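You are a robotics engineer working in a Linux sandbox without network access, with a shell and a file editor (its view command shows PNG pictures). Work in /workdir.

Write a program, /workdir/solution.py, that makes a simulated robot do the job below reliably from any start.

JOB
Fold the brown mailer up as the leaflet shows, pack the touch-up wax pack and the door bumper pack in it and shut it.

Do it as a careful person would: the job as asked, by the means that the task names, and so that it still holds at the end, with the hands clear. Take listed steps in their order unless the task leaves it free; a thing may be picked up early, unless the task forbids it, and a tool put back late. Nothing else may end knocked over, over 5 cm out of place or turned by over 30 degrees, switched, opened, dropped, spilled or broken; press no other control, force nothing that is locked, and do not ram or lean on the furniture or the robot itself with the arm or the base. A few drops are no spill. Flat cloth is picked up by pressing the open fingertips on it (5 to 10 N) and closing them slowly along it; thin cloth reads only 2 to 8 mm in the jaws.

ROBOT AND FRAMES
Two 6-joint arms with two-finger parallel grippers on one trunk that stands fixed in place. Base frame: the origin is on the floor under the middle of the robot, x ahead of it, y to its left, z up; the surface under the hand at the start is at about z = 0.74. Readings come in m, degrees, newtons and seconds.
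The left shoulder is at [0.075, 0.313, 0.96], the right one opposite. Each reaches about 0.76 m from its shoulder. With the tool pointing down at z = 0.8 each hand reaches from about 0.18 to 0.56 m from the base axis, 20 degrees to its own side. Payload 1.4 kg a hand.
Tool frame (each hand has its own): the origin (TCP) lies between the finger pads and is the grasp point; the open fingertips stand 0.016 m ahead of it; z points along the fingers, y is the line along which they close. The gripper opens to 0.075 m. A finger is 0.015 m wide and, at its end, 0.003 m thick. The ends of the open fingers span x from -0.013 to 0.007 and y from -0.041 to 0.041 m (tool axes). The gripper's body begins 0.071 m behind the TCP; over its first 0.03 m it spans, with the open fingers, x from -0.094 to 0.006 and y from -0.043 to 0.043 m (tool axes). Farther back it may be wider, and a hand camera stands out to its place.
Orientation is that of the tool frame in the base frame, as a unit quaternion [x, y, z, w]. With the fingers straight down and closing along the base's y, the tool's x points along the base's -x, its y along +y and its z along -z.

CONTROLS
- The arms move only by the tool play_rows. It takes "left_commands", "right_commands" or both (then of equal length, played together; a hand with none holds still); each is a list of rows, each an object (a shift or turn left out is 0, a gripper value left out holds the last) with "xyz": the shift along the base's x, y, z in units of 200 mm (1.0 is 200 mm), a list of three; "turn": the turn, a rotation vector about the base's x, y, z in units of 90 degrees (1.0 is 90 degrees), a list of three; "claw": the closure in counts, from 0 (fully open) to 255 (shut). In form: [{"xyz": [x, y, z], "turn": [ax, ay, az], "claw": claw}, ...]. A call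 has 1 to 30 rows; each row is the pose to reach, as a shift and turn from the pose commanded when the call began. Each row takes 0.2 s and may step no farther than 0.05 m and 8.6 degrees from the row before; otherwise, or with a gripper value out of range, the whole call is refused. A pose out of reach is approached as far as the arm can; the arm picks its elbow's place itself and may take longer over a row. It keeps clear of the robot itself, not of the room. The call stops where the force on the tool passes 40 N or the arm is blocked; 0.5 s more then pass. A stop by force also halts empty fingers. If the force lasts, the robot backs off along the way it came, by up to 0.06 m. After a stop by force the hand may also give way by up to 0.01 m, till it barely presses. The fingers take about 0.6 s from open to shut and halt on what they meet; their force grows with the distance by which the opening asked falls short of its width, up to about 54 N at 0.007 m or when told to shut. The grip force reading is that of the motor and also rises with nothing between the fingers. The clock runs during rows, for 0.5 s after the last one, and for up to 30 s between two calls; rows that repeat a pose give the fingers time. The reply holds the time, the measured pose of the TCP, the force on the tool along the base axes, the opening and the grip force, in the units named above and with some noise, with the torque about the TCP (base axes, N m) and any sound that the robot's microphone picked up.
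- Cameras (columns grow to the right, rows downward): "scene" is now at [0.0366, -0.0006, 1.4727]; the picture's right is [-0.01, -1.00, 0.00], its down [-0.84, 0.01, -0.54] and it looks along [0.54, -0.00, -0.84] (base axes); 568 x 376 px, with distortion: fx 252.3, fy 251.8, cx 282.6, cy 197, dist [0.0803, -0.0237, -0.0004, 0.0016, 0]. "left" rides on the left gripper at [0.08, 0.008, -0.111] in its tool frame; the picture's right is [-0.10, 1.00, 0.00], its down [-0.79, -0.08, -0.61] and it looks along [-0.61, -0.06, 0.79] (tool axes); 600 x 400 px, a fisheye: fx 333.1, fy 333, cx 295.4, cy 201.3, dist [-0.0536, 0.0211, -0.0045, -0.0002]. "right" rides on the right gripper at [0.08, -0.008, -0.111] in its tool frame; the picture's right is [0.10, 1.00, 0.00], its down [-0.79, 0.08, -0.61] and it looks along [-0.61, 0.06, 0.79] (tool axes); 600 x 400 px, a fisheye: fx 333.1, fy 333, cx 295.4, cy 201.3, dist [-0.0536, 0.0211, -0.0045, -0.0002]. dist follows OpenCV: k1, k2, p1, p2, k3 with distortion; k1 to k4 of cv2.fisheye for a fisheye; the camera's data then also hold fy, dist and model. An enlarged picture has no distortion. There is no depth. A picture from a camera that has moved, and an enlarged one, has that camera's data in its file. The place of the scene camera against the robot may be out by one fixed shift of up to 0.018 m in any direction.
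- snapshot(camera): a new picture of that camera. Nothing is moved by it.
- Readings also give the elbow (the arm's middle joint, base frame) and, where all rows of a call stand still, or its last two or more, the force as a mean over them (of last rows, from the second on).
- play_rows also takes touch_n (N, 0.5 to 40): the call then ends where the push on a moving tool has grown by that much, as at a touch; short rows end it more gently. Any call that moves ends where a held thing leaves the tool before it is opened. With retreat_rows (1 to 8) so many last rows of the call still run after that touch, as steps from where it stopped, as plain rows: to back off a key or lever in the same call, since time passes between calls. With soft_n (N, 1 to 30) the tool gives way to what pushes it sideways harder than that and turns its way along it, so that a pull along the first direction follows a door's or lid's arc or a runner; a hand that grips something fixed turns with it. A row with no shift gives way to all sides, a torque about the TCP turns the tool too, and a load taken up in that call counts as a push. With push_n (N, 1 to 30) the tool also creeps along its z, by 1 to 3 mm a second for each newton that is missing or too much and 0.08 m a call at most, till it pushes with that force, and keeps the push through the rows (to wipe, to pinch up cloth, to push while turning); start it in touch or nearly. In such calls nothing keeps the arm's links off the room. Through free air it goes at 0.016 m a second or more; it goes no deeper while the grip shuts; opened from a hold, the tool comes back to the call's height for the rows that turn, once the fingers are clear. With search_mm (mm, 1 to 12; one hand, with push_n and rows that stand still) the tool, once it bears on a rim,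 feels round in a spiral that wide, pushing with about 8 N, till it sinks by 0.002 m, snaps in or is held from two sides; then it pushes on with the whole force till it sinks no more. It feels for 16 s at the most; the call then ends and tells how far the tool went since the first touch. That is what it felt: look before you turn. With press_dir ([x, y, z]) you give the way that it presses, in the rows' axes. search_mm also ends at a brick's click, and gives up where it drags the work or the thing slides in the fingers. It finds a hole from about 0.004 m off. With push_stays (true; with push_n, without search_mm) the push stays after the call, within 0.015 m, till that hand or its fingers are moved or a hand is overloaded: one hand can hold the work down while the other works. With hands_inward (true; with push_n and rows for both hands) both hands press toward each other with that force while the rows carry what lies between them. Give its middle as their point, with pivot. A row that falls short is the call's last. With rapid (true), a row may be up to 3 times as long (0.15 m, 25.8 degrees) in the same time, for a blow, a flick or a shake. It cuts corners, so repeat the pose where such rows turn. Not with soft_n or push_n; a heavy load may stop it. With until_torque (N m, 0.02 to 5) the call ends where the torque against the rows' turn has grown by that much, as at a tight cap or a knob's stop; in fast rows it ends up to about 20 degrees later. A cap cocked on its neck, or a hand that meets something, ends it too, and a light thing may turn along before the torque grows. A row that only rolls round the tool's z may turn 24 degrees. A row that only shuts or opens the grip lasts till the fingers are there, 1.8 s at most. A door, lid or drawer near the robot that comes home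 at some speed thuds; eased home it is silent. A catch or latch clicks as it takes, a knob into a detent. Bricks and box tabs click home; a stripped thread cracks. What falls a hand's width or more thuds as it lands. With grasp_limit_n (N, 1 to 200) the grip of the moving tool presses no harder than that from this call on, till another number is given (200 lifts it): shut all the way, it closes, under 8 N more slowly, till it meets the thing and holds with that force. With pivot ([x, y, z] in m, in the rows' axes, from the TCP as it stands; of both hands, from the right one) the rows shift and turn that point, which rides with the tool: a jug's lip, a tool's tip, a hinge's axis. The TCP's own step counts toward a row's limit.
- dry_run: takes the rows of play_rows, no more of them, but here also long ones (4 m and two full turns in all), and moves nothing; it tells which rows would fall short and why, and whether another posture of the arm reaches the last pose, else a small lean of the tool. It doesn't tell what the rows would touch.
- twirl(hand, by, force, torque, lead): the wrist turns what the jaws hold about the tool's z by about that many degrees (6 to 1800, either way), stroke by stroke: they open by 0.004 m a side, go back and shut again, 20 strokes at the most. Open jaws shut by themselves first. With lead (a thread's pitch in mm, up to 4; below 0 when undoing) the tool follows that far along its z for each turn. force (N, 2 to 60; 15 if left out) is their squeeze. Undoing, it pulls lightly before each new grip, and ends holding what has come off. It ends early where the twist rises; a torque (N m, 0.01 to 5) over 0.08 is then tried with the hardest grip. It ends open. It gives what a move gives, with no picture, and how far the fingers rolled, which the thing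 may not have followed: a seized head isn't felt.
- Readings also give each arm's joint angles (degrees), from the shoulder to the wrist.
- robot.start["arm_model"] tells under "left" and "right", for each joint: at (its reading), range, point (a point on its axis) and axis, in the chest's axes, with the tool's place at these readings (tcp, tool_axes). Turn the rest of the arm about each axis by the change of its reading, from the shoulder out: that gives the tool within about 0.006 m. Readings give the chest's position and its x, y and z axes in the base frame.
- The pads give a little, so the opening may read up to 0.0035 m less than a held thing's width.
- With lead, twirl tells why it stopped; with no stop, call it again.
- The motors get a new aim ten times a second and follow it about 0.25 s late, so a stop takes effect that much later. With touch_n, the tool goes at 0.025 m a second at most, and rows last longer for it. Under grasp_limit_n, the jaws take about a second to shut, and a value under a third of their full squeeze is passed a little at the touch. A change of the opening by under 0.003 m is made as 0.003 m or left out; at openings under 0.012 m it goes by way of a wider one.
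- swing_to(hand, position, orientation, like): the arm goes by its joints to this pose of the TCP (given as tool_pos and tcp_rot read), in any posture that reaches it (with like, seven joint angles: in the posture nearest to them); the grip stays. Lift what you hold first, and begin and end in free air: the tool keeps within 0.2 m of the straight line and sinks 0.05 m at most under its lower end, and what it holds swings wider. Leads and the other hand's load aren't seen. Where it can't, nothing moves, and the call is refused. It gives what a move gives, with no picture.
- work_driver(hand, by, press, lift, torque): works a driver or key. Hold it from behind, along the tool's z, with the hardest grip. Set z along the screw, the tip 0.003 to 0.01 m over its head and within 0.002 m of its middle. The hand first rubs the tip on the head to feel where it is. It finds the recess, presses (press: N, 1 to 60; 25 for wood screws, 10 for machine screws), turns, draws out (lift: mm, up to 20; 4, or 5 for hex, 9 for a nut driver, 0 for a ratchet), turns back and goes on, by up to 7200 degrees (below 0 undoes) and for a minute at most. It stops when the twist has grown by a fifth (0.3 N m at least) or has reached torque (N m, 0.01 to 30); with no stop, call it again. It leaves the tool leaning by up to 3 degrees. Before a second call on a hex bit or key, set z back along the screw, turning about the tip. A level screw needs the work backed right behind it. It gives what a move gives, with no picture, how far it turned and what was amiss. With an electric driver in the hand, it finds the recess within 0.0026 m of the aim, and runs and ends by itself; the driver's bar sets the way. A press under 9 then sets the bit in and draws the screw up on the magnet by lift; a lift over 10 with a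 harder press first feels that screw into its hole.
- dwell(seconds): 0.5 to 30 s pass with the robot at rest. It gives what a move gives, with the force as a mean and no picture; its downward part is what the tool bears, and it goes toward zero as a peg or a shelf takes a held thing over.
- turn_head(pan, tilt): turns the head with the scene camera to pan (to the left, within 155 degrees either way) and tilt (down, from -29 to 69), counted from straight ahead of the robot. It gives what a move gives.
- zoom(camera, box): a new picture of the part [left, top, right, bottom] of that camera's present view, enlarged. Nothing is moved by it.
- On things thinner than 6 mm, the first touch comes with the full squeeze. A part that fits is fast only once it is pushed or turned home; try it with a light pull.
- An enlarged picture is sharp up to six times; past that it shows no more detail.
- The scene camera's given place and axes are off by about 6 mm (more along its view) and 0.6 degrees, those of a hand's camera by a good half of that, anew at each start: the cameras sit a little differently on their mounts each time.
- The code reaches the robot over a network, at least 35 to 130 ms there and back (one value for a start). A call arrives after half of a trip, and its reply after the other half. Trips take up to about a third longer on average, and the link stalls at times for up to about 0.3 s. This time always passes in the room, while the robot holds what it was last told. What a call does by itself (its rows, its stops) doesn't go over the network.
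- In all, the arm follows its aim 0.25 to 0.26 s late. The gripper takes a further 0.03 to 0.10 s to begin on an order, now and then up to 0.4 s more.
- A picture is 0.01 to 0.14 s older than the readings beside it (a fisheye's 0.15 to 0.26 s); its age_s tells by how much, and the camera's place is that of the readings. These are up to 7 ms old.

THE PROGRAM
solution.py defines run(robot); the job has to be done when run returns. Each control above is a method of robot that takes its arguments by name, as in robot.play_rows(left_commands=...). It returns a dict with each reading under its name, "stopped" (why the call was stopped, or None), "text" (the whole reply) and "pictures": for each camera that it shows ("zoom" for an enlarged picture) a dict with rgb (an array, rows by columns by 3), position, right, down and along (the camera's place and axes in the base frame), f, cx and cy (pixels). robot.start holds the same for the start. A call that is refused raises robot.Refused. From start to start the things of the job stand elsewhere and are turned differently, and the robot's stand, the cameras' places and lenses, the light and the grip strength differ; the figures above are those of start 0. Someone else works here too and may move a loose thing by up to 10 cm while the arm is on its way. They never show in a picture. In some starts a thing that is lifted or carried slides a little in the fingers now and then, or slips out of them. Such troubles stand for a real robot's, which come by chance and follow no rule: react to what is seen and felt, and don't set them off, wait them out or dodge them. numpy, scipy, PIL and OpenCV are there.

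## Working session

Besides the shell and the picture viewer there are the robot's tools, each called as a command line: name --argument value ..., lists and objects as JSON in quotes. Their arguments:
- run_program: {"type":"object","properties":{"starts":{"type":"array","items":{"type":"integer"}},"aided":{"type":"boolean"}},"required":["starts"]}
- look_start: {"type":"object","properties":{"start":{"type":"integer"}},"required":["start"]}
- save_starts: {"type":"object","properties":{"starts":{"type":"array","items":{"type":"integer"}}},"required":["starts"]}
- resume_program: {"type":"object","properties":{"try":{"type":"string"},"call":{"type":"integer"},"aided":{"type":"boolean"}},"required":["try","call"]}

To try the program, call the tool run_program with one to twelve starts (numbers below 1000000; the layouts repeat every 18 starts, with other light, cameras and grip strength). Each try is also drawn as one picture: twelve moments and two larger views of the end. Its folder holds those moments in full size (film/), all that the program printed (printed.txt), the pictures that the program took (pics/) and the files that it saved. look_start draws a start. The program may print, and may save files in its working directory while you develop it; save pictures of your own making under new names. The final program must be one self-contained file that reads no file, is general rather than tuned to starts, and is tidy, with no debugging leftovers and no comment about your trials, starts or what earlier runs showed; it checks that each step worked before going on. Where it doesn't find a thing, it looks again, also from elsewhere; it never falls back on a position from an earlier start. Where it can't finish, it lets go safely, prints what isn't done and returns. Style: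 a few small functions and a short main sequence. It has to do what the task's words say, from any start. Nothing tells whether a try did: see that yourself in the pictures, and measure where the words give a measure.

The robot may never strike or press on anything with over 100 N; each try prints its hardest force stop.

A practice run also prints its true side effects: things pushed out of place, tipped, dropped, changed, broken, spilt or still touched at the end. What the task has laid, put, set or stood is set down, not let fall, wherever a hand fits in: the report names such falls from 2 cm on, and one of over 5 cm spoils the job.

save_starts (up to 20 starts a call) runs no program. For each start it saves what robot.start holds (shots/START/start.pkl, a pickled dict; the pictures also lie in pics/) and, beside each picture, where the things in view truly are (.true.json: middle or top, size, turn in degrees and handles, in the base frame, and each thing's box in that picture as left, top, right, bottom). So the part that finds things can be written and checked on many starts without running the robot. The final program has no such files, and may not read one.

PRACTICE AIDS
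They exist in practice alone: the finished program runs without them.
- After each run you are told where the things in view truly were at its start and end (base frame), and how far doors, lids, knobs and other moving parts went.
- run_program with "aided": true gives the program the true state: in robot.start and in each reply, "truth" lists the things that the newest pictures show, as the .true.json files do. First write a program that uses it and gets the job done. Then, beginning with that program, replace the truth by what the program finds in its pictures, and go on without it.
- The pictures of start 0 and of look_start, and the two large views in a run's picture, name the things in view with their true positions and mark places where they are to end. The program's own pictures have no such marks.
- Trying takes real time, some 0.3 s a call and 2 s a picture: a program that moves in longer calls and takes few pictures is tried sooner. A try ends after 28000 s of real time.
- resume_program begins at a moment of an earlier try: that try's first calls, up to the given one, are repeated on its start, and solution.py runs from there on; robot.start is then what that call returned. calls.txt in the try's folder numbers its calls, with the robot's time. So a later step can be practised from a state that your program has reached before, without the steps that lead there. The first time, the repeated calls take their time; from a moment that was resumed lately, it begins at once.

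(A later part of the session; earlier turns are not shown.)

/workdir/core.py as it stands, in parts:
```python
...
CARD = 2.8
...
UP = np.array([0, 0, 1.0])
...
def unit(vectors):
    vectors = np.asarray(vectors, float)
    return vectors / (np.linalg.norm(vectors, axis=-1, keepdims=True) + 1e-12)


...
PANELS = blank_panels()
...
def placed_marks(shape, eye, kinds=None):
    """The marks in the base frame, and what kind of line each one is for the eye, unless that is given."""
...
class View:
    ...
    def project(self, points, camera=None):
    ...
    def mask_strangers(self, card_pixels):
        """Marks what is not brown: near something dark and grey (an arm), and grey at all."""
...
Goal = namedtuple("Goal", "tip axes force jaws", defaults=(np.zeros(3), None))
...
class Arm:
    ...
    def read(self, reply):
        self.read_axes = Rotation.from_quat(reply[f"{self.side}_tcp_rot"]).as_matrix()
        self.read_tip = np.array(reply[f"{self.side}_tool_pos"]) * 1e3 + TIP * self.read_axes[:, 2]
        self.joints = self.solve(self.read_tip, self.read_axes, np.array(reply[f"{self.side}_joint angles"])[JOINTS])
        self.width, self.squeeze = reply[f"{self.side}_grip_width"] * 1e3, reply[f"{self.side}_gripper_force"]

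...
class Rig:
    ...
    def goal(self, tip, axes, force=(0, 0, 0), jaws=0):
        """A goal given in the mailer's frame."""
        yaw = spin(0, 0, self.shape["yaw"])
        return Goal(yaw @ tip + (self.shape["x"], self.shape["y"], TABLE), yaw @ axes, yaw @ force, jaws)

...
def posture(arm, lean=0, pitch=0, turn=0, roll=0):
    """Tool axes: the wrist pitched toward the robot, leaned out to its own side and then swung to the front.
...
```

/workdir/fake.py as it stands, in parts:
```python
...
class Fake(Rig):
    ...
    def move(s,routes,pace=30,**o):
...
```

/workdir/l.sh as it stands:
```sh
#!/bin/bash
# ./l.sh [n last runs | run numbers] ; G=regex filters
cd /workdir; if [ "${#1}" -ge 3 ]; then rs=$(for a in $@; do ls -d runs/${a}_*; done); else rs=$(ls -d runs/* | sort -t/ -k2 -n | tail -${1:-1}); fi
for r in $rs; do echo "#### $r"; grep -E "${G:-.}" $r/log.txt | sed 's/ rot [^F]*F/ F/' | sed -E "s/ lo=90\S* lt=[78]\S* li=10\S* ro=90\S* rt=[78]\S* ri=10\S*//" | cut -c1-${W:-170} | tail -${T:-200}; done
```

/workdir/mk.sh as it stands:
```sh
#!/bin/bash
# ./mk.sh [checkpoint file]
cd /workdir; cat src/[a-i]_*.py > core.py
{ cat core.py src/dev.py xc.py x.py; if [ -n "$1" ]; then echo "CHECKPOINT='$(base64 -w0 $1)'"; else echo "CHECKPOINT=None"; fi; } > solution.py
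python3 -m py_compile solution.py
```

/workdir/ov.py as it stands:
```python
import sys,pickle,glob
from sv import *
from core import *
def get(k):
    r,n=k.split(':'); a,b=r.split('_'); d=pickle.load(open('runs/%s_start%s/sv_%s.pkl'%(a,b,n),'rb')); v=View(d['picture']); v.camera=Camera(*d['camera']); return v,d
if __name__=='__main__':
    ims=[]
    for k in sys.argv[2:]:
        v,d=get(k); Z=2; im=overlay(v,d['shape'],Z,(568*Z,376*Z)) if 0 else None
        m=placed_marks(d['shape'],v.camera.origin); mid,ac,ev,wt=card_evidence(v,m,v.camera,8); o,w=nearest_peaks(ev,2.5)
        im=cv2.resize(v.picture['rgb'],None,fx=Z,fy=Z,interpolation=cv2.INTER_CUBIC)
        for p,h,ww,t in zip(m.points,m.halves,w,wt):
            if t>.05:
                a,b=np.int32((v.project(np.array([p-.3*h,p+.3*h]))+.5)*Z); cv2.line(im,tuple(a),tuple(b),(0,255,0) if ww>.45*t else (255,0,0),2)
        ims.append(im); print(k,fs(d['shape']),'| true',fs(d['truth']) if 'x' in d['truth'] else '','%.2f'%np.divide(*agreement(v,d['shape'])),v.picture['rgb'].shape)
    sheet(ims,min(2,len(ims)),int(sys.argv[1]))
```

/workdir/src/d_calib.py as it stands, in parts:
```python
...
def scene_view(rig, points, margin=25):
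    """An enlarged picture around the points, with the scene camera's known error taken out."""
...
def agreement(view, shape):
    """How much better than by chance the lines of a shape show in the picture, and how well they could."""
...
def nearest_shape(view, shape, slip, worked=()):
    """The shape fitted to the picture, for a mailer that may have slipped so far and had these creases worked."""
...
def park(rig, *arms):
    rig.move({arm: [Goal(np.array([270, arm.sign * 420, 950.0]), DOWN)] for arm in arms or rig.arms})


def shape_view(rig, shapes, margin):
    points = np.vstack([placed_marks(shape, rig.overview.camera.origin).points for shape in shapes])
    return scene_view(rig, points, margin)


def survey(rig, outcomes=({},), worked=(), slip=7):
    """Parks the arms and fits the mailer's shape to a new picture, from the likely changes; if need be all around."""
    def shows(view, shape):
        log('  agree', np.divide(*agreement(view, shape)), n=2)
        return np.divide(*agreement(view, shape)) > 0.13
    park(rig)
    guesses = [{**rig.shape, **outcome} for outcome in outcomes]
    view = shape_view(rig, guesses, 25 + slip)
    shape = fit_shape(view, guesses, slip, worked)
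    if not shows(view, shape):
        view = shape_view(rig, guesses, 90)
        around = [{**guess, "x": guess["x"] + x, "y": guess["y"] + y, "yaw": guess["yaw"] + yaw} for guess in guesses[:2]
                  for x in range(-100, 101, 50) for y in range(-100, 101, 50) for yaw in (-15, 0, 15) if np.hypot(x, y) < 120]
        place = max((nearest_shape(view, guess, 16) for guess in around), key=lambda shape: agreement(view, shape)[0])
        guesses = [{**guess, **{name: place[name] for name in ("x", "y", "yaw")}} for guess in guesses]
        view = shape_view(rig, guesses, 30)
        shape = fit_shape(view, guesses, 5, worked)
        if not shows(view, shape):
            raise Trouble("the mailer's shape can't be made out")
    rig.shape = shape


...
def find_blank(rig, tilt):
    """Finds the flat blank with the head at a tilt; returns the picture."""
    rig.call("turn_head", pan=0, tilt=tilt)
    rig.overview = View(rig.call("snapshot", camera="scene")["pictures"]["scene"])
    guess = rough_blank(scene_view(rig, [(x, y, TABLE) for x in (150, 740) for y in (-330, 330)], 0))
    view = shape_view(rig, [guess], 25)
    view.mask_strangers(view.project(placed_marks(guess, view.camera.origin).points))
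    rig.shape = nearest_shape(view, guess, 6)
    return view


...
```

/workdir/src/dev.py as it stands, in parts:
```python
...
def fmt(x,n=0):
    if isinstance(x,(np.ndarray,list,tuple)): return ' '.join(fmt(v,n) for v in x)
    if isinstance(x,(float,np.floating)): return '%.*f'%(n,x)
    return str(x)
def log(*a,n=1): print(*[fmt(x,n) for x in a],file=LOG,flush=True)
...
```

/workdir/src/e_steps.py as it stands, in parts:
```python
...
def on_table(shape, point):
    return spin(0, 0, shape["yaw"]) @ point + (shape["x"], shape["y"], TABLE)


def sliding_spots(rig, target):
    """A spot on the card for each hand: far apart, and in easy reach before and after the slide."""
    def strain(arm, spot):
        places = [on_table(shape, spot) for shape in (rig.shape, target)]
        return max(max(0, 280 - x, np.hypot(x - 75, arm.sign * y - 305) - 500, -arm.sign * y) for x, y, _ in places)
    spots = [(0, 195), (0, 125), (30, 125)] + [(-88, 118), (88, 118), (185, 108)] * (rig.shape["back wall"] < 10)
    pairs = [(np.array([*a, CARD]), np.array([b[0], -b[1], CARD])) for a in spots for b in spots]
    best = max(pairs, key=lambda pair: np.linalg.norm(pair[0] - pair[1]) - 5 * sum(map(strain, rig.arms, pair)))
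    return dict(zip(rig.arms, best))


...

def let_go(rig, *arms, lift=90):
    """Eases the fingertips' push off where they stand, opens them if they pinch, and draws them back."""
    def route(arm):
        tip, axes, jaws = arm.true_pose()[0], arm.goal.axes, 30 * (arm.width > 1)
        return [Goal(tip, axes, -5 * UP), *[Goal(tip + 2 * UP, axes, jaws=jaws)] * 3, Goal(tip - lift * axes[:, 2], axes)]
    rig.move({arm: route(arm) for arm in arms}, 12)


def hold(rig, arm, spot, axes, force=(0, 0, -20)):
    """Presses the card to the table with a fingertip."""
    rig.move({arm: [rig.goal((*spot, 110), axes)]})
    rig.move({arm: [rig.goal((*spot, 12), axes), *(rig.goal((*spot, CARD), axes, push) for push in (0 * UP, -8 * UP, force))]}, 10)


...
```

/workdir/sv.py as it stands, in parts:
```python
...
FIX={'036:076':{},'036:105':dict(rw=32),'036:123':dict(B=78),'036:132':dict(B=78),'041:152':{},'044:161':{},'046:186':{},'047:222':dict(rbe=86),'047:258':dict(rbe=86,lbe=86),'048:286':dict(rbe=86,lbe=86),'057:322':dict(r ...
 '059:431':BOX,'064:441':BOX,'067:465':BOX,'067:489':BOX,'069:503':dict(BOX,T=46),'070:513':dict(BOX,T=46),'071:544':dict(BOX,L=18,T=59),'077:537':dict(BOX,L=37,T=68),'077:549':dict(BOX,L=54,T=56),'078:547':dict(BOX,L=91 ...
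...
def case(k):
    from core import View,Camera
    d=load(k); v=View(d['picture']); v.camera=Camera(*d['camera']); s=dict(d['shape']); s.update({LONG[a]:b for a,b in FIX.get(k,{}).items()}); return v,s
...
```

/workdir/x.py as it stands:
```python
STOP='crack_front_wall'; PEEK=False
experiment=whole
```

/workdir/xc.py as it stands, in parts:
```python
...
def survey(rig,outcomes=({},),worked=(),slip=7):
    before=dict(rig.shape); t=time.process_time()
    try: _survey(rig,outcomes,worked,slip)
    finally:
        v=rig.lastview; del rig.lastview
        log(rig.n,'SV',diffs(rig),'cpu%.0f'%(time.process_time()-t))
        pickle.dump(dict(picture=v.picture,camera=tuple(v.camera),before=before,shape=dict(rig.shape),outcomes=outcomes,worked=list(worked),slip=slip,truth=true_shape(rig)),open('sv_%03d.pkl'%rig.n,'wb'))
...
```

View /workdir/runs/079_start5/film.png

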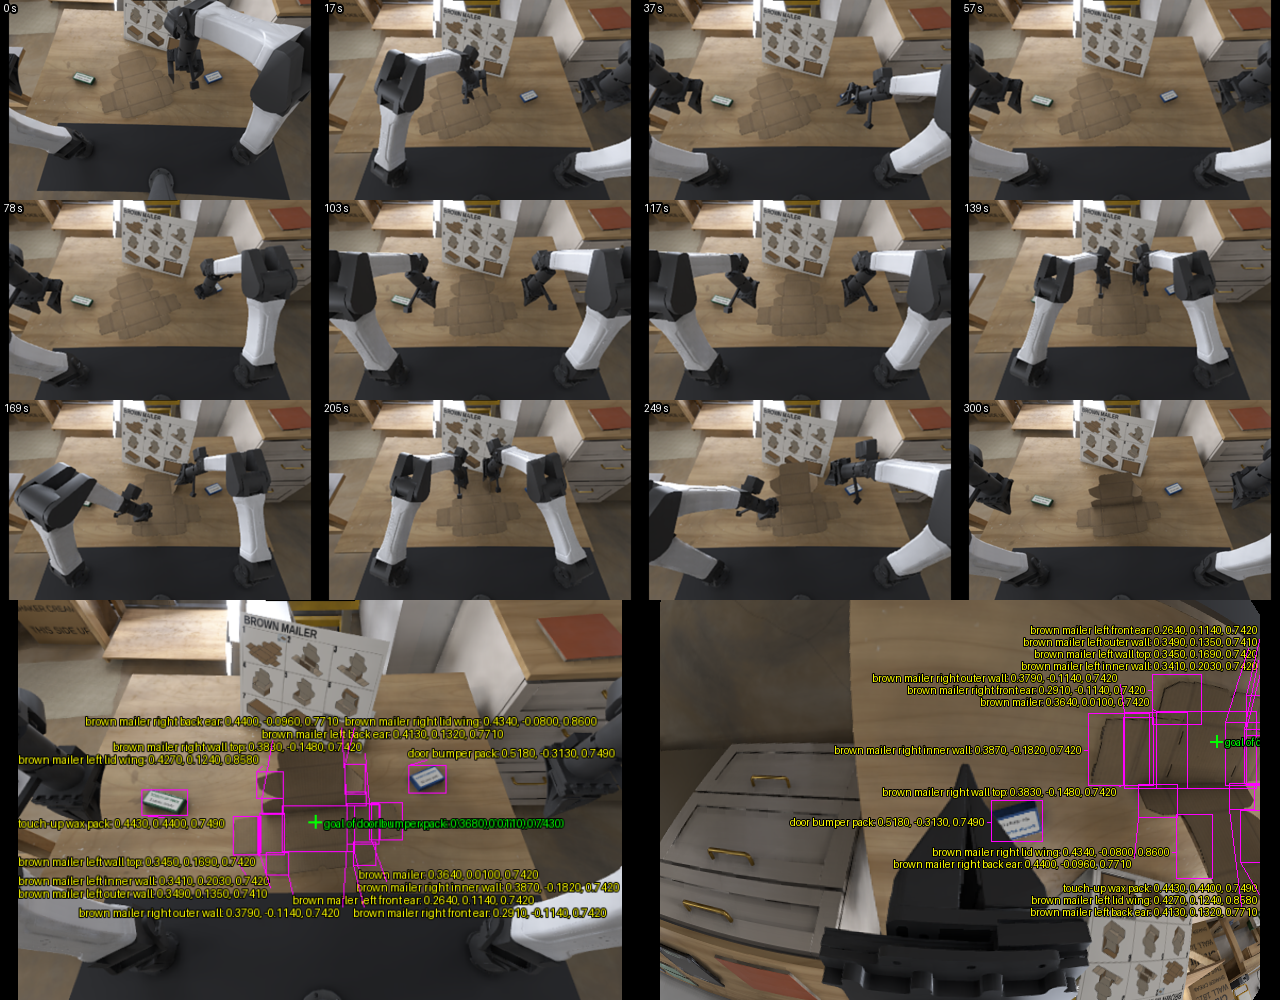

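```bash
cd /workdir; python3 - <<'E'
p='src/e_steps.py'; s=open(p).read()
i=s.index('def sliding_spots'); j=s.index('def let_go')
s=s[:i]+'''def outreach(arm, tip):
    """How far a place is from an arm's shoulder, seen from above."""
    return np.linalg.norm((tip - arm.pivots[0])[:2])


def sliding_spots(rig, target):
    """A spot on the card for each hand: far apart, and in easy reach before and after the slide."""
    def strain(arm, spot):
        places = [on_table(shape, spot) for shape in (rig.shape, target)]
        return max(max(0, 280 - tip[0], outreach(arm, tip) - 500, -arm.sign * tip[1]) for tip in places)
    spots = [(0, 195), (0, 125), (30, 125)] + ([(-88, 118), (88, 118), (185, 108)] if rig.shape["back wall"] < 10 else [])
    pairs = [(np.array([*a, CARD]), np.array([b[0], -b[1], CARD])) for a in spots for b in spots]
    best = max(pairs, key=lambda pair: np.linalg.norm(pair[0] - pair[1]) - 5 * sum(map(strain, rig.arms, pair)))
    return dict(zip(rig.arms, best))


def slide(rig, target):
    """Presses a fingertip on either side of the mailer and slides it to the target x, y and yaw."""
    start, target = rig.shape, {**rig.shape, **target}
    stages = [{name: start[name] + part * (target[name] - start[name]) for name in ("x", "y", "yaw")}
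              for part in np.linspace(0, 1, 7)]
    routes = {}
    for arm, spot in sliding_spots(rig, target).items():
        tips = [on_table(stage, spot) for stage in stages]
        pulls = 4 * unit(np.gradient(tips, axis=0)) - 8 * UP
        route = [(tips[0] + 70 * UP, 0 * UP), (tips[0] + 10 * UP, 0 * UP), (tips[0], -8 * UP), *zip(tips, pulls)]
        routes[arm] = [Goal(tip, posture(arm, 15, np.clip((outreach(arm, tip) - 400) / 6, 0, 25), -10), force, 0) for tip, force in route]
    rig.move({arm: route[:1] for arm, route in routes.items()})
    rig.move({arm: route[1:] for arm, route in routes.items()}, 7)
    let_go(rig, *rig.arms)


'''+s[j:]
s=s.replace('''    rig.move({arm: [rig.goal((*spot, 12), axes), *(rig.goal((*spot, CARD), axes, push) for push in (0 * UP, -8 * UP, force))]}, 10)''','''    rig.move({arm: [rig.goal((*spot, 14), axes)]}, 15)
    rig.move({arm: [rig.goal((*spot, CARD), axes, push) for push in (0 * UP, -8 * UP, force)]}, 4)''')
open(p,'w').write(s)
p='src/d_calib.py'; s=open(p).read()
s=s.replace('''    return scene_view(rig, points, margin)
''','''    view = scene_view(rig, points, margin)
    view.mask_strangers(view.project(points))
    return view
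''').replace('''    view.mask_strangers(view.project(placed_marks(guess, view.camera.origin).points))
''','')
open(p,'w').write(s)
E
./mk.sh; cat > t_a.py <<'E'
from fake import *
import json
S="0 .442 .086 -43|1 .37 .027 -50|2 .396 .117 4|3 .319 -.107 3|4 .346 .018 5|5 .371 .11 20|6 .307 -.071 -24|7 .441 .05 -8|8 .453 -.1 -30|9 .27 .034 -22|10 .417 .057 27|11 .404 -.057 36|12 .381 .055 -6|13 .36 -.082 10|14 .293 .115 -16|15 .444 -.122 -3|16 .43 .034 -36|17 .351 -.031 -32"
for l in S.split('|'):
    n,x,y,yaw=map(float,l.split()); r=Fake(**{**dict.fromkeys(PANELS,0),'x':x*1e3,'y':y*1e3,'yaw':yaw}); park(r)
    x0=np.clip(placed_marks(r.shape,np.array([0,0,1400.])).points[:,0].max()-270,295,350); t=dict(x=x0,y=0,yaw=0)
    sp=sliding_spots(r,t); slide(r,t); park(r); print(int(n),'%.0f'%x0,[tuple(map(int,v[:2])) for v in sp.values()],'; '.join('%s %s %s %.0f'%(*k,v) for k,v in r.seen.items()) or 'ok')
E
python3 t_a.py
cat > t_m.py <<'E'
import os; os.environ['OMP_NUM_THREADS']=os.environ['OPENBLAS_NUM_THREADS']='1'
from ov import *
def both(v,s):
    a=np.divide(*agreement(v,s)); v.mask_strangers(v.project(placed_marks(s,v.camera.origin).points)); b=np.divide(*agreement(v,s)); m=v.masks.copy(); v.masks[...,1]=0; c=np.divide(*agreement(v,s)); return '%.2f %.2f %.2f'%(a,b,c)
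print([ (k,both(*(lambda v,d:(v,d['shape']))(*get(k)))) for k in ('079_9:051','079_5:049','079_1:117','079_0:087')])
for k in FIX:
    v,s=case(k); s=nearest_shape(v,{**dict.fromkeys(PANELS,0),**s},2); print(k,both(v,s),end=' | ')
E
python3 t_m.py
```

```text
0 350 [(0, 125), (0, -195)] ok
1 333 [(0, 195), (185, -108)] ok
2 350 [(0, 195), (0, -195)] ok
3 336 [(0, 195), (0, -195)] ok
4 350 [(0, 195), (0, -195)] ok
5 350 [(0, 195), (0, -195)] ok
6 321 [(0, 195), (185, -108)] ok
7 350 [(0, 195), (0, -195)] ok
8 350 [(-88, 118), (0, -195)] slide:789 l stand -20; slide:790/let_go:798 l stand -0
9 295 [(0, 195), (185, -108)] ok
10 350 [(0, 195), (0, -195)] ok
11 350 [(0, 195), (0, -195)] ok
12 350 [(0, 195), (0, -195)] ok
13 350 [(0, 195), (0, -195)] ok
14 313 [(0, 195), (185, -108)] ok
15 350 [(0, 195), (0, -195)] ok
16 350 [(0, 195), (0, -195)] ok
17 350 [(0, 195), (88, -118)] ok
[('079_9:051', '0.10 0.15 0.15'), ('079_5:049', '0.20 0.20 0.20'), ('079_1:117', '0.15 0.15 0.15'), ('079_0:087', '0.16 0.16 0.16')]
036:076 0.21 0.21 0.21 | 036:105 0.24 0.24 0.24 | 036:123 0.24 0.24 0.24 | 036:132 0.23 0.23 0.23 | 041:152 0.25 0.25 0.25 | 044:161 0.26 0.26 0.26 | 046:186 0.25 0.25 0.25 | 047:222 0.27 0.27 0.27 | 047:258 0.26 0.26 0.26 | 048:286 0.25 0.25 0.25 | 057:322 0.22 0.22 0.22 | 057:351 0.21 0.21 0.21 | 058:391 0.23 0.23 0.23 | 059:431 0.21 0.19 0.19 | 064:441 0.23 0.21 0.21 | 067:465 0.21 0.19 0.19 | 067:489 0.21 0.19 0.19 | 069:503 0.18 0.15 0.15 | 070:513 0.21 0.20 0.20 | 071:544 0.18 0.17 0.17 | 077:537 0.21 0.21 0.21 | 077:549 0.23 0.23 0.23 | 078:547 0.23 0.23 0.23 | 072:540 0.22 0.21 0.21 | 076:571 0.26 0.26 0.26 | 
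```

```bash
cd /workdir; python3 - <<'E'
p='src/e_steps.py'; s=open(p).read()
s=s.replace("max(0, 280 - tip[0], outreach(arm, tip) - 500,","max(0, 3 * (280 - tip[0]), outreach(arm, tip) - 510,")
open(p,'w').write(s)
p='src/d_calib.py'; s=open(p).read()
s=s.replace('''    view = scene_view(rig, points, margin)
    view.mask_strangers(view.project(points))
    return view
''','''    return scene_view(rig, points, margin)
''').replace('''    rig.shape = nearest_shape(view, guess, 6)
''','''    view.mask_strangers(view.project(placed_marks(guess, view.camera.origin).points))
    rig.shape = nearest_shape(view, guess, 6)
''')
s=s.replace('''    def shows(view, shape):
        log('  agree', np.divide(*agreement(view, shape)), n=2)
        return np.divide(*agreement(view, shape)) > 0.13
''','''    def clarity(view, shape):
        rig.agree = getattr(rig, 'agree', []) + [np.divide(*agreement(view, shape))]
        return np.divide(*agreement(view, shape))
''').replace('''    if not shows(view, shape):
        view = shape_view''','''    if clarity(view, shape) < 0.12:
        view = shape_view''').replace("        if not shows(view, shape):","        if clarity(view, shape) < 0.05:")
open(p,'w').write(s)
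s=open('xc.py').read().replace("'cpu%.0f'%(time.process_time()-t))","'ag',fmt(rig.__dict__.pop('agree',[]),2))"); open('xc.py','w').write(s)
E
echo "STOP='stow_pack'; PEEK=False
experiment=whole" > x.py; ./mk.sh; python3 t_a.py | grep -v ok
```

```text
(no output)
```

run_program --starts '[0,1,8,9]' --aided true

```text
start 0: the program ran to its end; ended at 634 s after 284 calls; force stops 1, the hardest at 75 N; side effects: care box right inner is still touched; care box front is still touched; picture: runs/080_start0/film.png
truly, at the start (base frame, m): brown mailer middle [0.442, 0.086, 0.741], turned -133.0 degrees; touch-up wax pack middle [0.494, 0.355, 0.749], turned 70.0 degrees; brown mailer inside top [0.445, 0.084, 0.743], turned -133.0 degrees; door bumper pack middle [0.508, -0.324, 0.749], turned -72.0 degrees; cabinet hinge carton middle [0.42, 0.83, 0.832], turned 180.0 degrees; black bar pull middle [0.581, 0.75, 0.825], turned -95.0 degrees; brown mailer left front ear middle [0.458, 0.229, 0.741], turned to -0.0 degrees (shut 90.0, open 0.0); cabinet face frame middle [0.082, 0.892, 0.834], turned -177.0 degrees
truly, at the end (base frame, m): brown mailer middle [0.296, -0.221, 0.882], turned -89.0 degrees; touch-up wax pack middle [0.494, 0.355, 0.749], turned 70.0 degrees; brown mailer inside top [0.301, -0.221, 0.881], turned -89.0 degrees; door bumper pack middle [0.508, -0.324, 0.749], turned -72.0 degrees; brown mailer right inner wall middle [0.32, -0.297, 0.917], turned to 104.4 degrees (shut 90.0, open 0.0); brown mailer right outer wall middle [0.316, -0.313, 0.913], turned to 88.9 degrees (shut 90.0, open 0.0); brown mailer right front ear middle [0.288, -0.309, 0.935], turned to 89.3 degrees (shut 90.0, open 0.0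); brown mailer right wall top middle [0.336, -0.309, 0.94], turned to 55.1 degrees (shut 90.0, open 0.0); brown mailer right back ear middle [0.346, -0.31, 0.893], turned to 89.3 degrees (shut 90.0, open 0.0); brown mailer front wall middle [0.265, -0.218, 0.943], turned to 82.0 degrees (shut 90.0, open 0.0); brown mailer back wall middle [0.364, -0.221, 0.872], turned to 82.1 degrees (shut 90.0, open 0.0); brown mailer right lid wing middle [0.417, -0.318, 0.948], turned to 30.0 degrees (shut 90.0, open 0.0); brown mailer lid middle [0.424, -0.217, 0.934], turned to -0.4 degrees (shut 90.0, open 0.0); brown mailer left front ear middle [0.285, -0.125, 0.926], turned to 81.0 degrees (shut 90.0, open 0.0); brown mailer left back ear middle [0.344, -0.123, 0.883], turned to 72.2 degrees (shut 90.0, open 0.0); brown mailer left outer wall middle [0.295, -0.096, 0.876], turned to 0.7 degrees (shut 90.0, open 0.0)
truly, parts that move: brown mailer left front ear turns from 90 (shut) to 0 (open) degrees: -0 at the start, -18.7 to 153.8 on the way, 81 at the end; brown mailer front wall turns from 90 (shut) to 0 (open) degrees: 0 at the start, 0 to 143.2 on the way, 82 at the end; brown mailer left outer wall turns from 90 (shut) to 0 (open) degrees: -0 at the start, -0 to 2.5 on the way, 0.7 at the end; brown mailer left wall top turns from 90 (shut) to 0 (open) degrees: 0 at the start, -0.1 to 0.3 on the way, 0.3 at the end; brown mailer right front ear turns from 90 (shut) to 0 (open) degrees: -0 at the start, -18.7 to 148.8 on the way, 89.3 at the end; brown mailer left inner wall turns from 90 (shut) to 0 (open) degrees: 0 at the start, 0 to 0.1 on the way, 0 at the end; brown mailer right inner wall turns from 90 (shut) to 0 (open) degrees: 0 at the start, 0 to 121.2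 on the way, 104.4 at the end; brown mailer right lid wing turns from 90 (shut) to 0 (open) degrees: 0 at the start, 0 to 54.7 on the way, 30 at the end
roll_side: a move was cut short (stopped in row 2 (right hand): the force on the tool passed its limit at 75 N (the readings are from after the stop); the commanded pose is now the measured one)

start 1: the program ran to its end; ended at 96 s after 71 calls; force stops 0; side effects: care wax was dropped, not set down; touch-up wax pack was let fall 19 cm into its place; picture: runs/080_start1/film.png
truly, at the start (base frame, m): brown mailer middle [0.37, 0.027, 0.741], turned -140.0 degrees; touch-up wax pack middle [0.478, 0.242, 0.749], turned 40.0 degrees; brown mailer inside top [0.373, 0.024, 0.743], turned -140.0 degrees; door bumper pack middle [0.482, -0.433, 0.749], turned 128.0 degrees; brown mailer right back ear middle [0.337, -0.113, 0.741], turned to 0.0 degrees (shut 90.0, open 0.0); brown mailer right wall top middle [0.247, -0.075, 0.741], turned to 0.0 degrees (shut 90.0, open 0.0); brown mailer right inner wall middle [0.221, -0.097, 0.741], turned to 0.0 degrees (shut 90.0, open 0.0); brown mailer right outer wall middle [0.274, -0.053, 0.741], turned to -0.0 degrees (shut 90.0, open 0.0); brown mailer right lid wing middle [0.401, -0.175, 0.741], turned to 0.0 degrees (shut 90.0, open 0.0); brown mailer back wall middle [0.426, -0.041, 0.741], turned to -0.0 degrees (shut 90.0, open 0.0); brown mailer right front ear middle [0.226, 0.02, 0.741], turned to -0.0 degrees (shut 90.0, open 0.0); brown mailer lid middle [0.481, -0.107, 0.741], turned to -0.0 degrees (shut 90.0, open 0.0); brown mailer tuck flap middle [0.534, -0.171, 0.741], turned to -0.0 degrees (shut 90.0, open 0.0);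 brown mailer front wall middle [0.314, 0.094, 0.741], turned to 0.0 degrees (shut 90.0, open 0.0); brown mailer left back ear middle [0.514, 0.034, 0.741], turned to 0.0 degrees (shut 90.0, open 0.0); brown mailer left lid wing middle [0.563, -0.04, 0.741], turned to 0.0 degrees (shut 90.0, open 0.0)
truly, at the end (base frame, m): brown mailer middle [0.37, 0.027, 0.741], turned -140.0 degrees; touch-up wax pack middle [0.288, 0.417, 0.749], turned 1.0 degrees; brown mailer inside top [0.373, 0.024, 0.743], turned -140.0 degrees; door bumper pack middle [0.482, -0.433, 0.749], turned 128.0 degrees; brown mailer left front ear middle [0.403, 0.167, 0.741], turned to -0.0 degrees (shut 90.0, open 0.0); brown mailer right lid wing middle [0.401, -0.175, 0.741], turned to 0.0 degrees (shut 90.0, open 0.0); brown mailer right back ear middle [0.337, -0.113, 0.741], turned to 0.0 degrees (shut 90.0, open 0.0); brown mailer front wall middle [0.314, 0.094, 0.741], turned to 0.0 degrees (shut 90.0, open 0.0); black bar pull middle [0.531, 0.7, 0.825], turned -95.0 degrees; cabinet hinge carton middle [0.37, 0.78, 0.832], turned 180.0 degrees; brown mailer right inner wall middle [0.221, -0.097, 0.741], turned to 0.0 degrees (shut 90.0, open 0.0); brown mailer right wall top middle [0.247, -0.075, 0.741], turned to 0.0 degrees (shut 90.0, open 0.0); brown mailer left inner wall middle [0.519, 0.151, 0.741], turned to 0.0 degrees (shut 90.0, open 0.0); brown mailer left wall top middle [0.493, 0.129, 0.741], turned to 0.0 degrees (shut 90.0, open 0.0); brown mailer left outer wall middle [0.466, 0.107, 0.741], turned to -0.0 degrees (shut 90.0, open 0.0); brown mailer tuck flap middle [0.534, -0.171, 0.741], turned to -0.0 degrees (shut 90.0, open 0.0)
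truly, parts that move: brown mailer right back ear turns from 90 (shut) to 0 (open) degrees: 0 at the start, 0 to 0 on the way, 0 at the end; brown mailer right wall top turns from 90 (shut) to 0 (open) degrees: 0 at the start, 0 to 0 on the way, 0 at the end; brown mailer right inner wall turns from 90 (shut) to 0 (open) degrees: 0 at the start, 0 to 0 on the way, 0 at the end; brown mailer right outer wall turns from 90 (shut) to 0 (open) degrees: -0 at the start, -0 to -0 on the way, -0 at the end; brown mailer right lid wing turns from 90 (shut) to 0 (open) degrees: 0 at the start, 0 to 0 on the way, 0 at the end; brown mailer back wall turns from 90 (shut) to 0 (open) degrees: -0 at the start, -0 to -0 on the way, -0 at the end; brown mailer right front ear turns from 90 (shut) to 0 (open) degrees: -0 at the start, -0 to -0 on the way, -0 at the end; brown mailer lid turns from 90 (shut) to 0 (open) degrees: -0 at the start, -0 to -0 on the way, -0 at the end
clear_pack: the touch-up wax pack is not in the fingers

start 8: the program ran to its end; ended at 74 s after 61 calls; force stops 0; side effects: none; picture: runs/080_start8/film.png
truly, at the start (base frame, m): brown mailer middle [0.453, -0.1, 0.741], turned -120.0 degrees; touch-up wax pack middle [0.571, 0.252, 0.749], turned -66.0 degrees; brown mailer inside top [0.457, -0.102, 0.743], turned -120.0 degrees; door bumper pack middle [0.568, -0.398, 0.749], turned -104.0 degrees; brown mailer right inner wall middle [0.357, -0.268, 0.741], turned to 0.0 degrees (shut 90.0, open 0.0); brown mailer right wall top middle [0.374, -0.239, 0.741], turned to 0.0 degrees (shut 90.0, open 0.0); brown mailer right outer wall middle [0.391, -0.208, 0.741], turned to -0.0 degrees (shut 90.0, open 0.0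); brown mailer right back ear middle [0.471, -0.243, 0.741], turned to 0.0 degrees (shut 90.0, open 0.0); brown mailer right front ear middle [0.321, -0.157, 0.741], turned to -0.0 degrees (shut 90.0, open 0.0); cabinet hinge carton middle [0.47, 0.78, 0.832], turned 180.0 degrees
truly, at the end (base frame, m): brown mailer middle [0.453, -0.1, 0.741], turned -120.0 degrees; touch-up wax pack middle [0.571, 0.252, 0.749], turned -66.0 degrees; brown mailer inside top [0.457, -0.102, 0.743], turned -120.0 degrees; door bumper pack middle [0.568, -0.398, 0.749], turned -104.0 degrees; brown mailer right inner wall middle [0.357, -0.268, 0.741], turned to 0.0 degrees (shut 90.0, open 0.0); brown mailer right wall top middle [0.374, -0.239, 0.741], turned to 0.0 degrees (shut 90.0, open 0.0); brown mailer right outer wall middle [0.391, -0.208, 0.741], turned to -0.0 degrees (shut 90.0, open 0.0); brown mailer right back ear middle [0.471, -0.243, 0.741], turned to 0.0 degrees (shut 90.0, open 0.0); brown mailer right front ear middle [0.321, -0.157, 0.741], turned to -0.0 degrees (shut 90.0, open 0.0); brown mailer right lid wing middle [0.553, -0.278, 0.741], turned to 0.0 degrees (shut 90.0, open 0.0); cabinet hinge carton middle [0.47, 0.78, 0.832], turned 180.0 degrees; brown mailer back wall middle [0.53, -0.144, 0.741], turned to -0.0 degrees (shut 90.0, open 0.0); brown mailer front wall middle [0.377, -0.056, 0.741], turned to 0.0 degrees (shut 90.0, open 0.0)
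truly, parts that move: brown mailer right inner wall turns from 90 (shut) to 0 (open) degrees: 0 at the start, 0 to 0 on the way, 0 at the end; brown mailer right wall top turns from 90 (shut) to 0 (open) degrees: 0 at the start, 0 to 0 on the way, 0 at the end; brown mailer right outer wall turns from 90 (shut) to 0 (open) degrees: -0 at the start, -0 to -0 on the way, -0 at the end; brown mailer right back ear turns from 90 (shut) to 0 (open) degrees: 0 at the start, 0 to 0 on the way, 0 at the end; brown mailer right front ear turns from 90 (shut) to 0 (open) degrees: -0 at the start, -0 to -0 on the way, -0 at the end; brown mailer right lid wing turns from 90 (shut) to 0 (open) degrees: 0 at the start, 0 to 0 on the way, 0 at the end; brown mailer back wall turns from 90 (shut) to 0 (open) degrees: -0 at the start, -0 to -0 on the way, -0 at the end; brown mailer front wall turns from 90 (shut) to 0 (open) degrees: 0 at the start, 0 to 0 on the way, 0 at the end

start 9: the program ran to its end; ended at 623 s after 280 calls; force stops 0; side effects: none; picture: runs/080_start9/film.png
truly, at the start (base frame, m): brown mailer middle [0.27, 0.034, 0.741], turned -112.0 degrees; touch-up wax pack middle [0.375, 0.379, 0.749], turned -15.0 degrees; brown mailer inside top [0.274, 0.033, 0.743], turned -112.0 degrees; door bumper pack middle [0.352, -0.286, 0.749], turned 44.0 degrees; brown mailer right back ear middle [0.307, -0.105, 0.741], turned to 0.0 degrees (shut 90.0, open 0.0); brown mailer back wall middle [0.352, 0.001, 0.741], turned to -0.0 degrees (shut 90.0, open 0.0); brown mailer right lid wing middle [0.392, -0.13, 0.741], turned to 0.0 degrees (shut 90.0, open 0.0); brown mailer right outer wall middle [0.223, -0.082, 0.741], turned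 to -0.0 degrees (shut 90.0, open 0.0); brown mailer right wall top middle [0.21, -0.114, 0.741], turned to 0.0 degrees (shut 90.0, open 0.0); brown mailer lid middle [0.432, -0.032, 0.741], turned to -0.0 degrees (shut 90.0, open 0.0); brown mailer left outer wall middle [0.318, 0.15, 0.741], turned to -0.0 degrees (shut 90.0, open 0.0); brown mailer right inner wall middle [0.197, -0.146, 0.741], turned to 0.0 degrees (shut 90.0, open 0.0); brown mailer left wall top middle [0.331, 0.182, 0.741], turned to 0.0 degrees (shut 90.0, open 0.0); brown mailer left front ear middle [0.234, 0.173, 0.741], turned to -0.0 degrees (shut 90.0, open 0.0); brown mailer left inner wall middle [0.344, 0.214, 0.741], turned to 0.0 degrees (shut 90.0, open 0.0); brown mailer left back ear middle [0.394, 0.108, 0.741], turned to 0.0 degrees (shut 90.0, open 0.0)
truly, at the end (base frame, m): brown mailer middle [0.413, -0.02, 0.742], turned -92.0 degrees; touch-up wax pack middle [0.375, 0.379, 0.749], turned -15.0 degrees; brown mailer inside top [0.417, -0.02, 0.743], turned -92.0 degrees; door bumper pack middle [0.4, -0.386, 0.749], turned 43.0 degrees; brown mailer left inner wall middle [0.42, 0.174, 0.742], turned to 0.0 degrees (shut 90.0, open 0.0); brown mailer right inner wall middle [0.406, -0.214, 0.742], turned to 0.3 degrees (shut 90.0, open 0.0); brown mailer left wall top middle [0.419, 0.14, 0.742], turned to 0.3 degrees (shut 90.0, open 0.0); brown mailer left front ear middle [0.35, 0.097, 0.77], turned to -7.9 degrees (shut 90.0, open 0.0); brown mailer right wall top middle [0.407, -0.179, 0.742], turned to 0.5 degrees (shut 90.0, open 0.0); brown mailer left outer wall middle [0.417, 0.105, 0.741], turned to -0.0 degrees (shut 90.0, open 0.0); brown mailer right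 front ear middle [0.37, -0.108, 0.777], turned to 90.4 degrees (shut 90.0, open 0.0); brown mailer right outer wall middle [0.409, -0.145, 0.742], turned to 0.0 degrees (shut 90.0, open 0.0); brown mailer left lid wing middle [0.515, 0.082, 0.852], turned to 0.4 degrees (shut 90.0, open 0.0); brown mailer right lid wing middle [0.496, -0.124, 0.857], turned to 32.6 degrees (shut 90.0, open 0.0); brown mailer left back ear middle [0.485, 0.093, 0.77], turned to -1.0 degrees (shut 90.0, open 0.0); brown mailer right back ear middle [0.476, -0.137, 0.77], turned to 0.3 degrees (shut 90.0, open 0.0)
truly, parts that move: brown mailer right back ear turns from 90 (shut) to 0 (open) degrees: 0 at the start, -10.3 to 5 on the way, 0.3 at the end; brown mailer back wall turns from 90 (shut) to 0 (open) degrees: -0 at the start, -0 to 138.6 on the way, 69.3 at the end; brown mailer right lid wing turns from 90 (shut) to 0 (open) degrees: 0 at the start, 0 to 59.1 on the way, 32.6 at the end; brown mailer right outer wall turns from 90 (shut) to 0 (open) degrees: -0 at the start, -0.2 to 1.2 on the way, 0 at the end; brown mailer right wall top turns from 90 (shut) to 0 (open) degrees: 0 at the start, -0.1 to 0.5 on the way, 0.5 at the end; brown mailer lid turns from 90 (shut) to 0 (open) degrees: -0 at the start, -6.6 to 16.9 on the way, -0.3 at the end; brown mailer left outer wall turns from 90 (shut) to 0 (open) degrees: -0 at the start, -0 to 2.5 on the way, -0 at the end; brown mailer right inner wall turns from 90 (shut) to 0 (open) degrees: 0 at the start, 0 to 0.3 on the way, 0.3 at the end
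crack_front_wall: a move was cut short (stopped in row 11 (right hand): the arm was blocked (hand on something outside); the commanded pose is now the measured one)
```

```bash
cd /workdir; G='==|SV|TROUBLE|trust|GAVE|Error|play_rows' T=60 W=150 ./l.sh 080 | awk '/^==/{printf "%s ",$2; next} {print}'
```

```text
#### runs/080_start0
49 SV 435 89 -43  ag 0.17
trust 0.1 0.3 0.4 0.4 0.6 0.7 0.8 0.9 moved 0.1 0.0 0.0 offs 0.1 -2.5 1.4 -0.2 0.8 -0.4 | 1.0 -2.4 1.2 -1.4 1.0 -1.2
052_slide 58 SV 363 19 -8 d(+0 -0 +0.6) ag 0.16
058_slide 63 SV 353 5 -2 d(+1 -1 +0.5) ag 0.16
063_lift_lid 89 SV 353 4 -2 d(+1 -1 +0.3) B=41. rw=27. ag 0.22
089_bend_back_wall 109 SV 352 3 -2 d(+0 -1 +0.6) B=81. lfe=0. lbe=0. rbe=0. L=0. rw=31. ag 0.19
109_slide 114 SV 390 1 -1 d(+0 -0 +0.6) B=80. lfe=0. lbe=0. rbe=0. rw=32. ag 0.19
114_crack_front_wall 129 SV 390 3 -0 d(+1 -1 +0.3) F=24/27 B=77. lfe=0. lbe=0. rbe=0. L=-1. lw=0. rw=32. ag 0.19
129_slide 134 SV 415 0 -0 d(+1 -1 +0.5) F=25. B=77. lfe=0. lbe=0. rbe=0. L=-2. lw=0. rw=33. ag 0.18
134_bend_front_wall 157 SV 416 -1 0 d(+0 +0 +0.8) F=84. B=77. lfe=0/-7 rfe=0/-7 lbe=0. rbe=0. L=-2. lw=0. rw=33. ag 0.13
157_fold_ears_r 190 SV 418 -1 1 d(+0 -0 +0.6) F=78. B=75. lfe=0/-7 rfe=88. lbe=0. rbe=84. L=-2. lw=0. rw=33. ag 0.19
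190_fold_ears_l 223 SV 419 -1 0 d(+1 -1 +0.0) F=78. B=74. lfe=93. rfe=88. lbe=86. rbe=84. L=-2. lw=0. rw=32. ag 0.19
223_raise_side_r 247 SV 419 -1 0 d(+1 -1 +0.0) F=78. B=74. lfe=94. rfe=87. lbe=86. rbe=85. ro=47. rt=10. ri=0/6 L=-2. lw=0. rw=32. ag 0.20
247_roll_side_r 281 play_rows stopped in row 2 (right hand): the force on the tool passed its limit at 75 N (the readings are from after the stop); the commanded pose
TROUBLE a move was cut short (stopped in row 2 (right hand): the force on the tool passed its limit at 75 N (the readings are from after the stop); th
284 play_rows None ['left hand out of reach, approached as far as the arm can: row 11 (row 11: joint 4 at its end (1 is at the shoulder); short by 0.0
AttributeError: 'Rig' object has no attribute 'lastview'
#### runs/080_start1
49 SV 363 33 -49  ag 0.15
trust 0.6 0.6 0.8 0.9 0.9 0.9 1.0 1.0 moved 0.0 -0.1 0.0 offs -0.8 -2.1 1.1 1.0 0.4 -1.3 | 1.5 -2.2 0.7 -1.2 0.5 -1.7
050_clear_pack_t TROUBLE the touch-up wax pack is not in the fingers
59 SV 363 33 -49 d(+0 +0 -0.0) ag 0.15
62 play_rows None ['heard: thud']
GAVE UP the touch-up wax pack is not to be seen
#### runs/080_start8
49 SV 449 -98 -30  ag 0.24
trust 0.2 0.7 0.7 0.8 0.8 0.9 0.9 0.9 moved 0.1 -0.1 0.0 offs -0.3 -2.1 0.9 -0.2 0.3 4.3 | -0.4 -2.6 1.4 -0.8 -1.8 -1.4
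GAVE UP the touch-up wax pack is not to be seen
#### runs/080_start9
51 SV 264 43 -19  ag 0.10 0.10
trust 0.2 0.3 0.5 0.5 0.7 0.7 0.9 0.9 moved 0.0 -0.1 -0.0 offs -2.6 -1.6 1.1 2.2 0.3 2.0 | 3.3 -2.6 1.3 -5.2 0.0 -5.0
057_clear_pack_d 71 SV 264 43 -19 d(+0 -0 +0.0) ag 0.09 0.10
073_slide 78 SV 295 4 -1 d(-0 +1 +0.4) ag 0.15
078_lift_lid 103 SV 297 5 1 d(-1 +0 +0.1) B=42/39 lfe=0. L=1/6 rw=32. ag 0.21
103_bend_back_wall 122 SV 296 4 1 d(-1 +1 +0.5) B=83. lfe=0. lbe=0. rbe=0. L=3/7 rw=32. ag 0.15
122_slide 128 SV 383 2 1 d(-1 +1 -0.1) B=78. lfe=0. lbe=0. rbe=0. L=3/7 rw=33. ag 0.18
128_crack_front_wall 131 play_rows stopped in row 11 (right hand): the arm was blocked (hand on something outside); the commanded pose is now the measured one ['stopped in
TROUBLE a move was cut short (stopped in row 11 (right hand): the arm was blocked (hand on something outside); the commanded pose is now the measured 
134 SV 389 8 -0 d(-1 +1 +0.3) B=77. lfe=0. lbe=0. rbe=0. L=4. rw=34. ag 0.20
134_crack_front_wall 149 SV 381 17 1 d(-1 +0 +0.6) F=25/29 B=73. lfe=0. lbe=0. rbe=0. rw=33. ag 0.19
149_slide 154 SV 408 6 -0 d(-1 +1 +0.2) F=25/29 B=73. lfe=0. lbe=0. rbe=0. L=-1. rw=33. ag 0.21
154_bend_front_wall 177 SV 409 4 -0 d(-1 +1 +0.3) F=85. B=74. lfe=0/-8 rfe=0/-8 lbe=0. rbe=0. L=-2. rw=33. ag 0.19
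177_fold_ears_r 209 SV 409 2 0 d(-1 +1 +0.5) F=79. B=71. lfe=0/-8 rfe=90. lbe=0. L=-3/0 rw=33. ag 0.19
209_fold_ears_r 228 SV 409 -1 1 d(-1 +0 -0.1) F=76. B=71. lfe=0/-8 rfe=73. lbe=0. L=-3/0 rw=33. ag 0.21
228_fold_ears_r 261 SV 409 -2 1 d(-0 +1 +0.0) F=75. B=71. lfe=0/-8 rfe=90. lbe=0. L=-3/0 rw=33. ag 0.21
261_fold_ears_r 280 SV 409 -3 1 d(-1 +1 +0.3) F=75. B=70. lfe=0/-8 rfe=90. lbe=0. L=-3. rw=33. ag 0.20
GAVE UP the right front ear stays unfolded
```

```bash
cd /workdir; f(){ sed 's/ rot [^F]*F/ F/' | cut -c1-140; }; sed -n '/== 247/,$p' runs/080_start0/log.txt | f | head -32; echo; sed -n '/cal TRUE/,$p' runs/080_start1/log.txt | f | head -14; echo; sed -n '/cal TRUE/,$p' runs/080_start8/log.txt | f; sed -n '/== 177/,/== 209/p' runs/080_start9/log.txt | f | head -14
```

```text
== 247_roll_side_r
253 f0.6 r tip -2.6 -154.9 84.0 err -2.6 4.7 0.5 F -2 -1 -1 w 60.3
254 f0.8 r tip -2.7 -125.8 89.3 err -2.7 0.0 -1.0 F -1 -2 -2 w 60.3
255 f1.3 r tip -2.4 -101.0 83.8 err -2.4 -3.2 -2.0 F -5 -4 3 w 60.3
256 f1.4 r tip -2.4 -87.6 72.7 err -2.4 -5.6 -3.1 F -4 -4 2 w 60.1
257 f1.5 r tip -1.6 -82.6 63.7 err -1.6 -5.8 -1.3 F -4 -4 4 w 60.3
263 leaning g1 r tip 2.5 -80.5 40.9 err 2.5 5.3 3.9 F -3 -4 2 w 31.9
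264 upright g44 r tip 3.5 -89.7 42.3 err 3.5 0.3 10.3 F -1 1 5 w 8.1
265 slide 10 g44 r tip 2.9 -90.4 42.1 err 2.9 -0.4 -0.2 F -2 2 6 w 8.1
266 slide 12 g45 r tip 2.7 -90.5 41.7 err 2.7 -0.5 -0.4 F -3 -1 8 w 8.1
267 slide 14 g44 r tip 2.6 -90.5 41.0 err 2.6 -0.5 -0.7 F -2 2 11 w 8.1
268 slide 16 g44 r tip 2.5 -91.1 40.6 err 2.5 -1.1 -0.4 F -2 0 17 w 8.1
269 slide 18 g44 r tip 2.3 -91.3 40.2 err 2.3 -1.3 -0.4 F -4 -0 18 w 8.1
270 slide 20 g44 r tip 1.9 -91.4 39.6 err 1.9 -1.4 -0.6 F -4 1 21 w 8.1
271 slide 22 g45 r tip 1.6 -91.7 39.2 err 1.6 -1.7 -0.4 F -5 1 23 w 8.1
273 leaning g0 r tip 2.2 -83.2 40.3 err 2.2 2.6 3.3 F -4 -3 2 w 30.4
274 upright g16 r tip 3.7 -89.8 42.2 err 3.7 0.2 10.2 F -0 1 4 w 8.6
275 slide 10 g16 r tip 2.8 -90.4 41.3 err 2.8 -0.4 -0.9 F -2 0 6 w 8.6
276 slide 12 g16 r tip 2.8 -90.5 40.7 err 2.8 -0.5 -0.6 F -3 -1 11 w 8.6
277 slide 14 g16 r tip 2.6 -90.7 40.2 err 2.6 -0.7 -0.5 F -2 1 14 w 8.6
278 slide 16 g16 r tip 2.4 -91.0 40.0 err 2.4 -1.0 -0.2 F -4 0 17 w 8.6
279 slide 18 g16 r tip 2.2 -91.2 39.5 err 2.2 -1.2 -0.5 F -3 -1 19 w 8.6
280 slide 20 g36 r tip 2.1 -91.3 38.5 err 2.1 -1.3 -1.0 F -4 -0 20 w 8.4
281 play_rows stopped in row 2 (right hand): the force on the tool passed its limit at 75 N (the readings are from after the stop); the comm
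TROUBLE a move was cut short (stopped in row 2 (right hand): the force on the tool passed its limit at 75 N (the readings are from after the
284 play_rows None ['left hand out of reach, approached as far as the arm can: row 11 (row 11: joint 4 at its end (1 is at the shoulder); sh
  File "solution.py", line 1413, in fold_box
    fold(rig, roll_side, [arm], (415, 0, 0), 5, {inner: (95, 47), top: (-9, 54), outer: (0, 51)}, [{inner: 5, top: 45, outer: 51}])
    ~~~~^^^^^^^^^^^^^^^^^^^^^^^^^^^^^^^^^^^^^^^^^^^^^^^^^^^^^^^^^^^^^^^^^^^^^^^^^^^^^^^^^^^^^^^^^^^^^^^^^^^^^^^^^^^^^^^^^^^^^^^^^^^
  File "solution.py", line 1385, in fold
    survey(rig, [{name: usual for name, (_, usual) in creases.items()}, *failures, {}], creases)
    ~~~~~~^^^^^^^^^^^^^^^^^^^^^^^^^^^^^^^^^^^^^^^^^^^^^^^^^^^^^^^^^^^^^^^^^^^^^^^^^^^^^^^^^^^^^^

49 cal TRUE 370 27 -50  
  pack_in touch-up wax pack 3.6 466.5 249.4 749.0 40
== 050_clear_pack_t
  pack_in touch-up wax pack 3.6 464.6 247.6 749.0 40
53 table l tip -98.2 214.2 -1.4 err -2.4 -3.0 2.6 F -1 -0 8 w 75.0
55 closed g11 l tip -95.4 215.5 5.0 err 0.4 -1.7 0.4 F -2 -1 0 w 44.1
56 carried g0 l tip -96.3 213.4 16.6 err -0.5 -3.8 -3.9 F -1 0 -4 w 45.3
TROUBLE the touch-up wax pack is not in the fingers
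59 SV 363 33 -49 d(+0 +0 -0.0) ag 0.15
  pack_in touch-up wax pack 12.8 367.2 555.5 749.0 8
  pack_in touch-up wax pack 
62 play_rows None ['heard: thud']
  pack_in touch-up wax pack 17.6 296.1 419.8 749.0 0
  pack_in touch-up wax pack 

49 cal TRUE 453 -100 -30  
  pack_in touch-up wax pack 6.1 567.0 254.0 749.0 114
  pack_in touch-up wax pack 
  pack_in touch-up wax pack 37.0 540.3 293.4 749.0 30
  pack_in touch-up wax pack 11.6 552.6 254.5 749.0 100
  pack_in touch-up wax pack 42.0 542.5 211.2 749.0 120
  pack_in touch-up wax pack 
GAVE UP the touch-up wax pack is not to be seen
== 177_fold_ears_r
183 f0.5 r tip 59.2 -145.5 6.7 err -3.8 -13.2 -8.9 F 5 -1 -0 w 0.0
184 f1.0 r tip 40.9 -141.3 10.7 err -6.5 -11.3 -9.5 F 5 0 -4 w 0.0
185 f0.9 r tip 24.1 -126.9 16.6 err -9.8 -5.4 -7.6 F 0 1 -3 w 0.0
186 f1.9 r tip 16.6 -113.6 20.8 err -7.8 -5.3 -6.2 F 3 0 -3 w 0.0
187 f2.2 r tip 12.9 -95.0 25.4 err -7.8 -0.8 -2.6 F 1 -2 -2 w 0.0
188 f2.4 r tip 20.8 -79.1 29.6 err -1.0 0.5 1.9 F -0 -2 2 w 0.0
189 f2.4 r tip 30.9 -67.5 29.7 err 3.2 -1.2 3.7 F -0 -2 1 w 0.0
190 f1.8 r tip 42.6 -61.0 28.2 err 7.4 -3.4 4.5 F -4 -3 2 w 0.0
196 f1.8 r tip -63.9 -140.3 9.0 err -3.9 -7.9 -6.6 F -5 2 2 w 0.0
197 f2.7 r tip -43.3 -136.8 12.5 err 0.6 -6.8 -4.5 F -4 1 2 w 0.0
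198 f3.0 r tip -29.5 -125.5 16.1 err 0.2 -4.0 -2.2 F -4 -1 0 w 0.0
199 f3.0 r tip -18.0 -109.6 17.9 err 1.9 -1.3 -1.3 F -5 -2 2 w 0.0
200 f3.0 r tip -20.2 -95.7 17.7 err -4.1 -1.5 -1.8 F -3 -2 2 w 0.0
```

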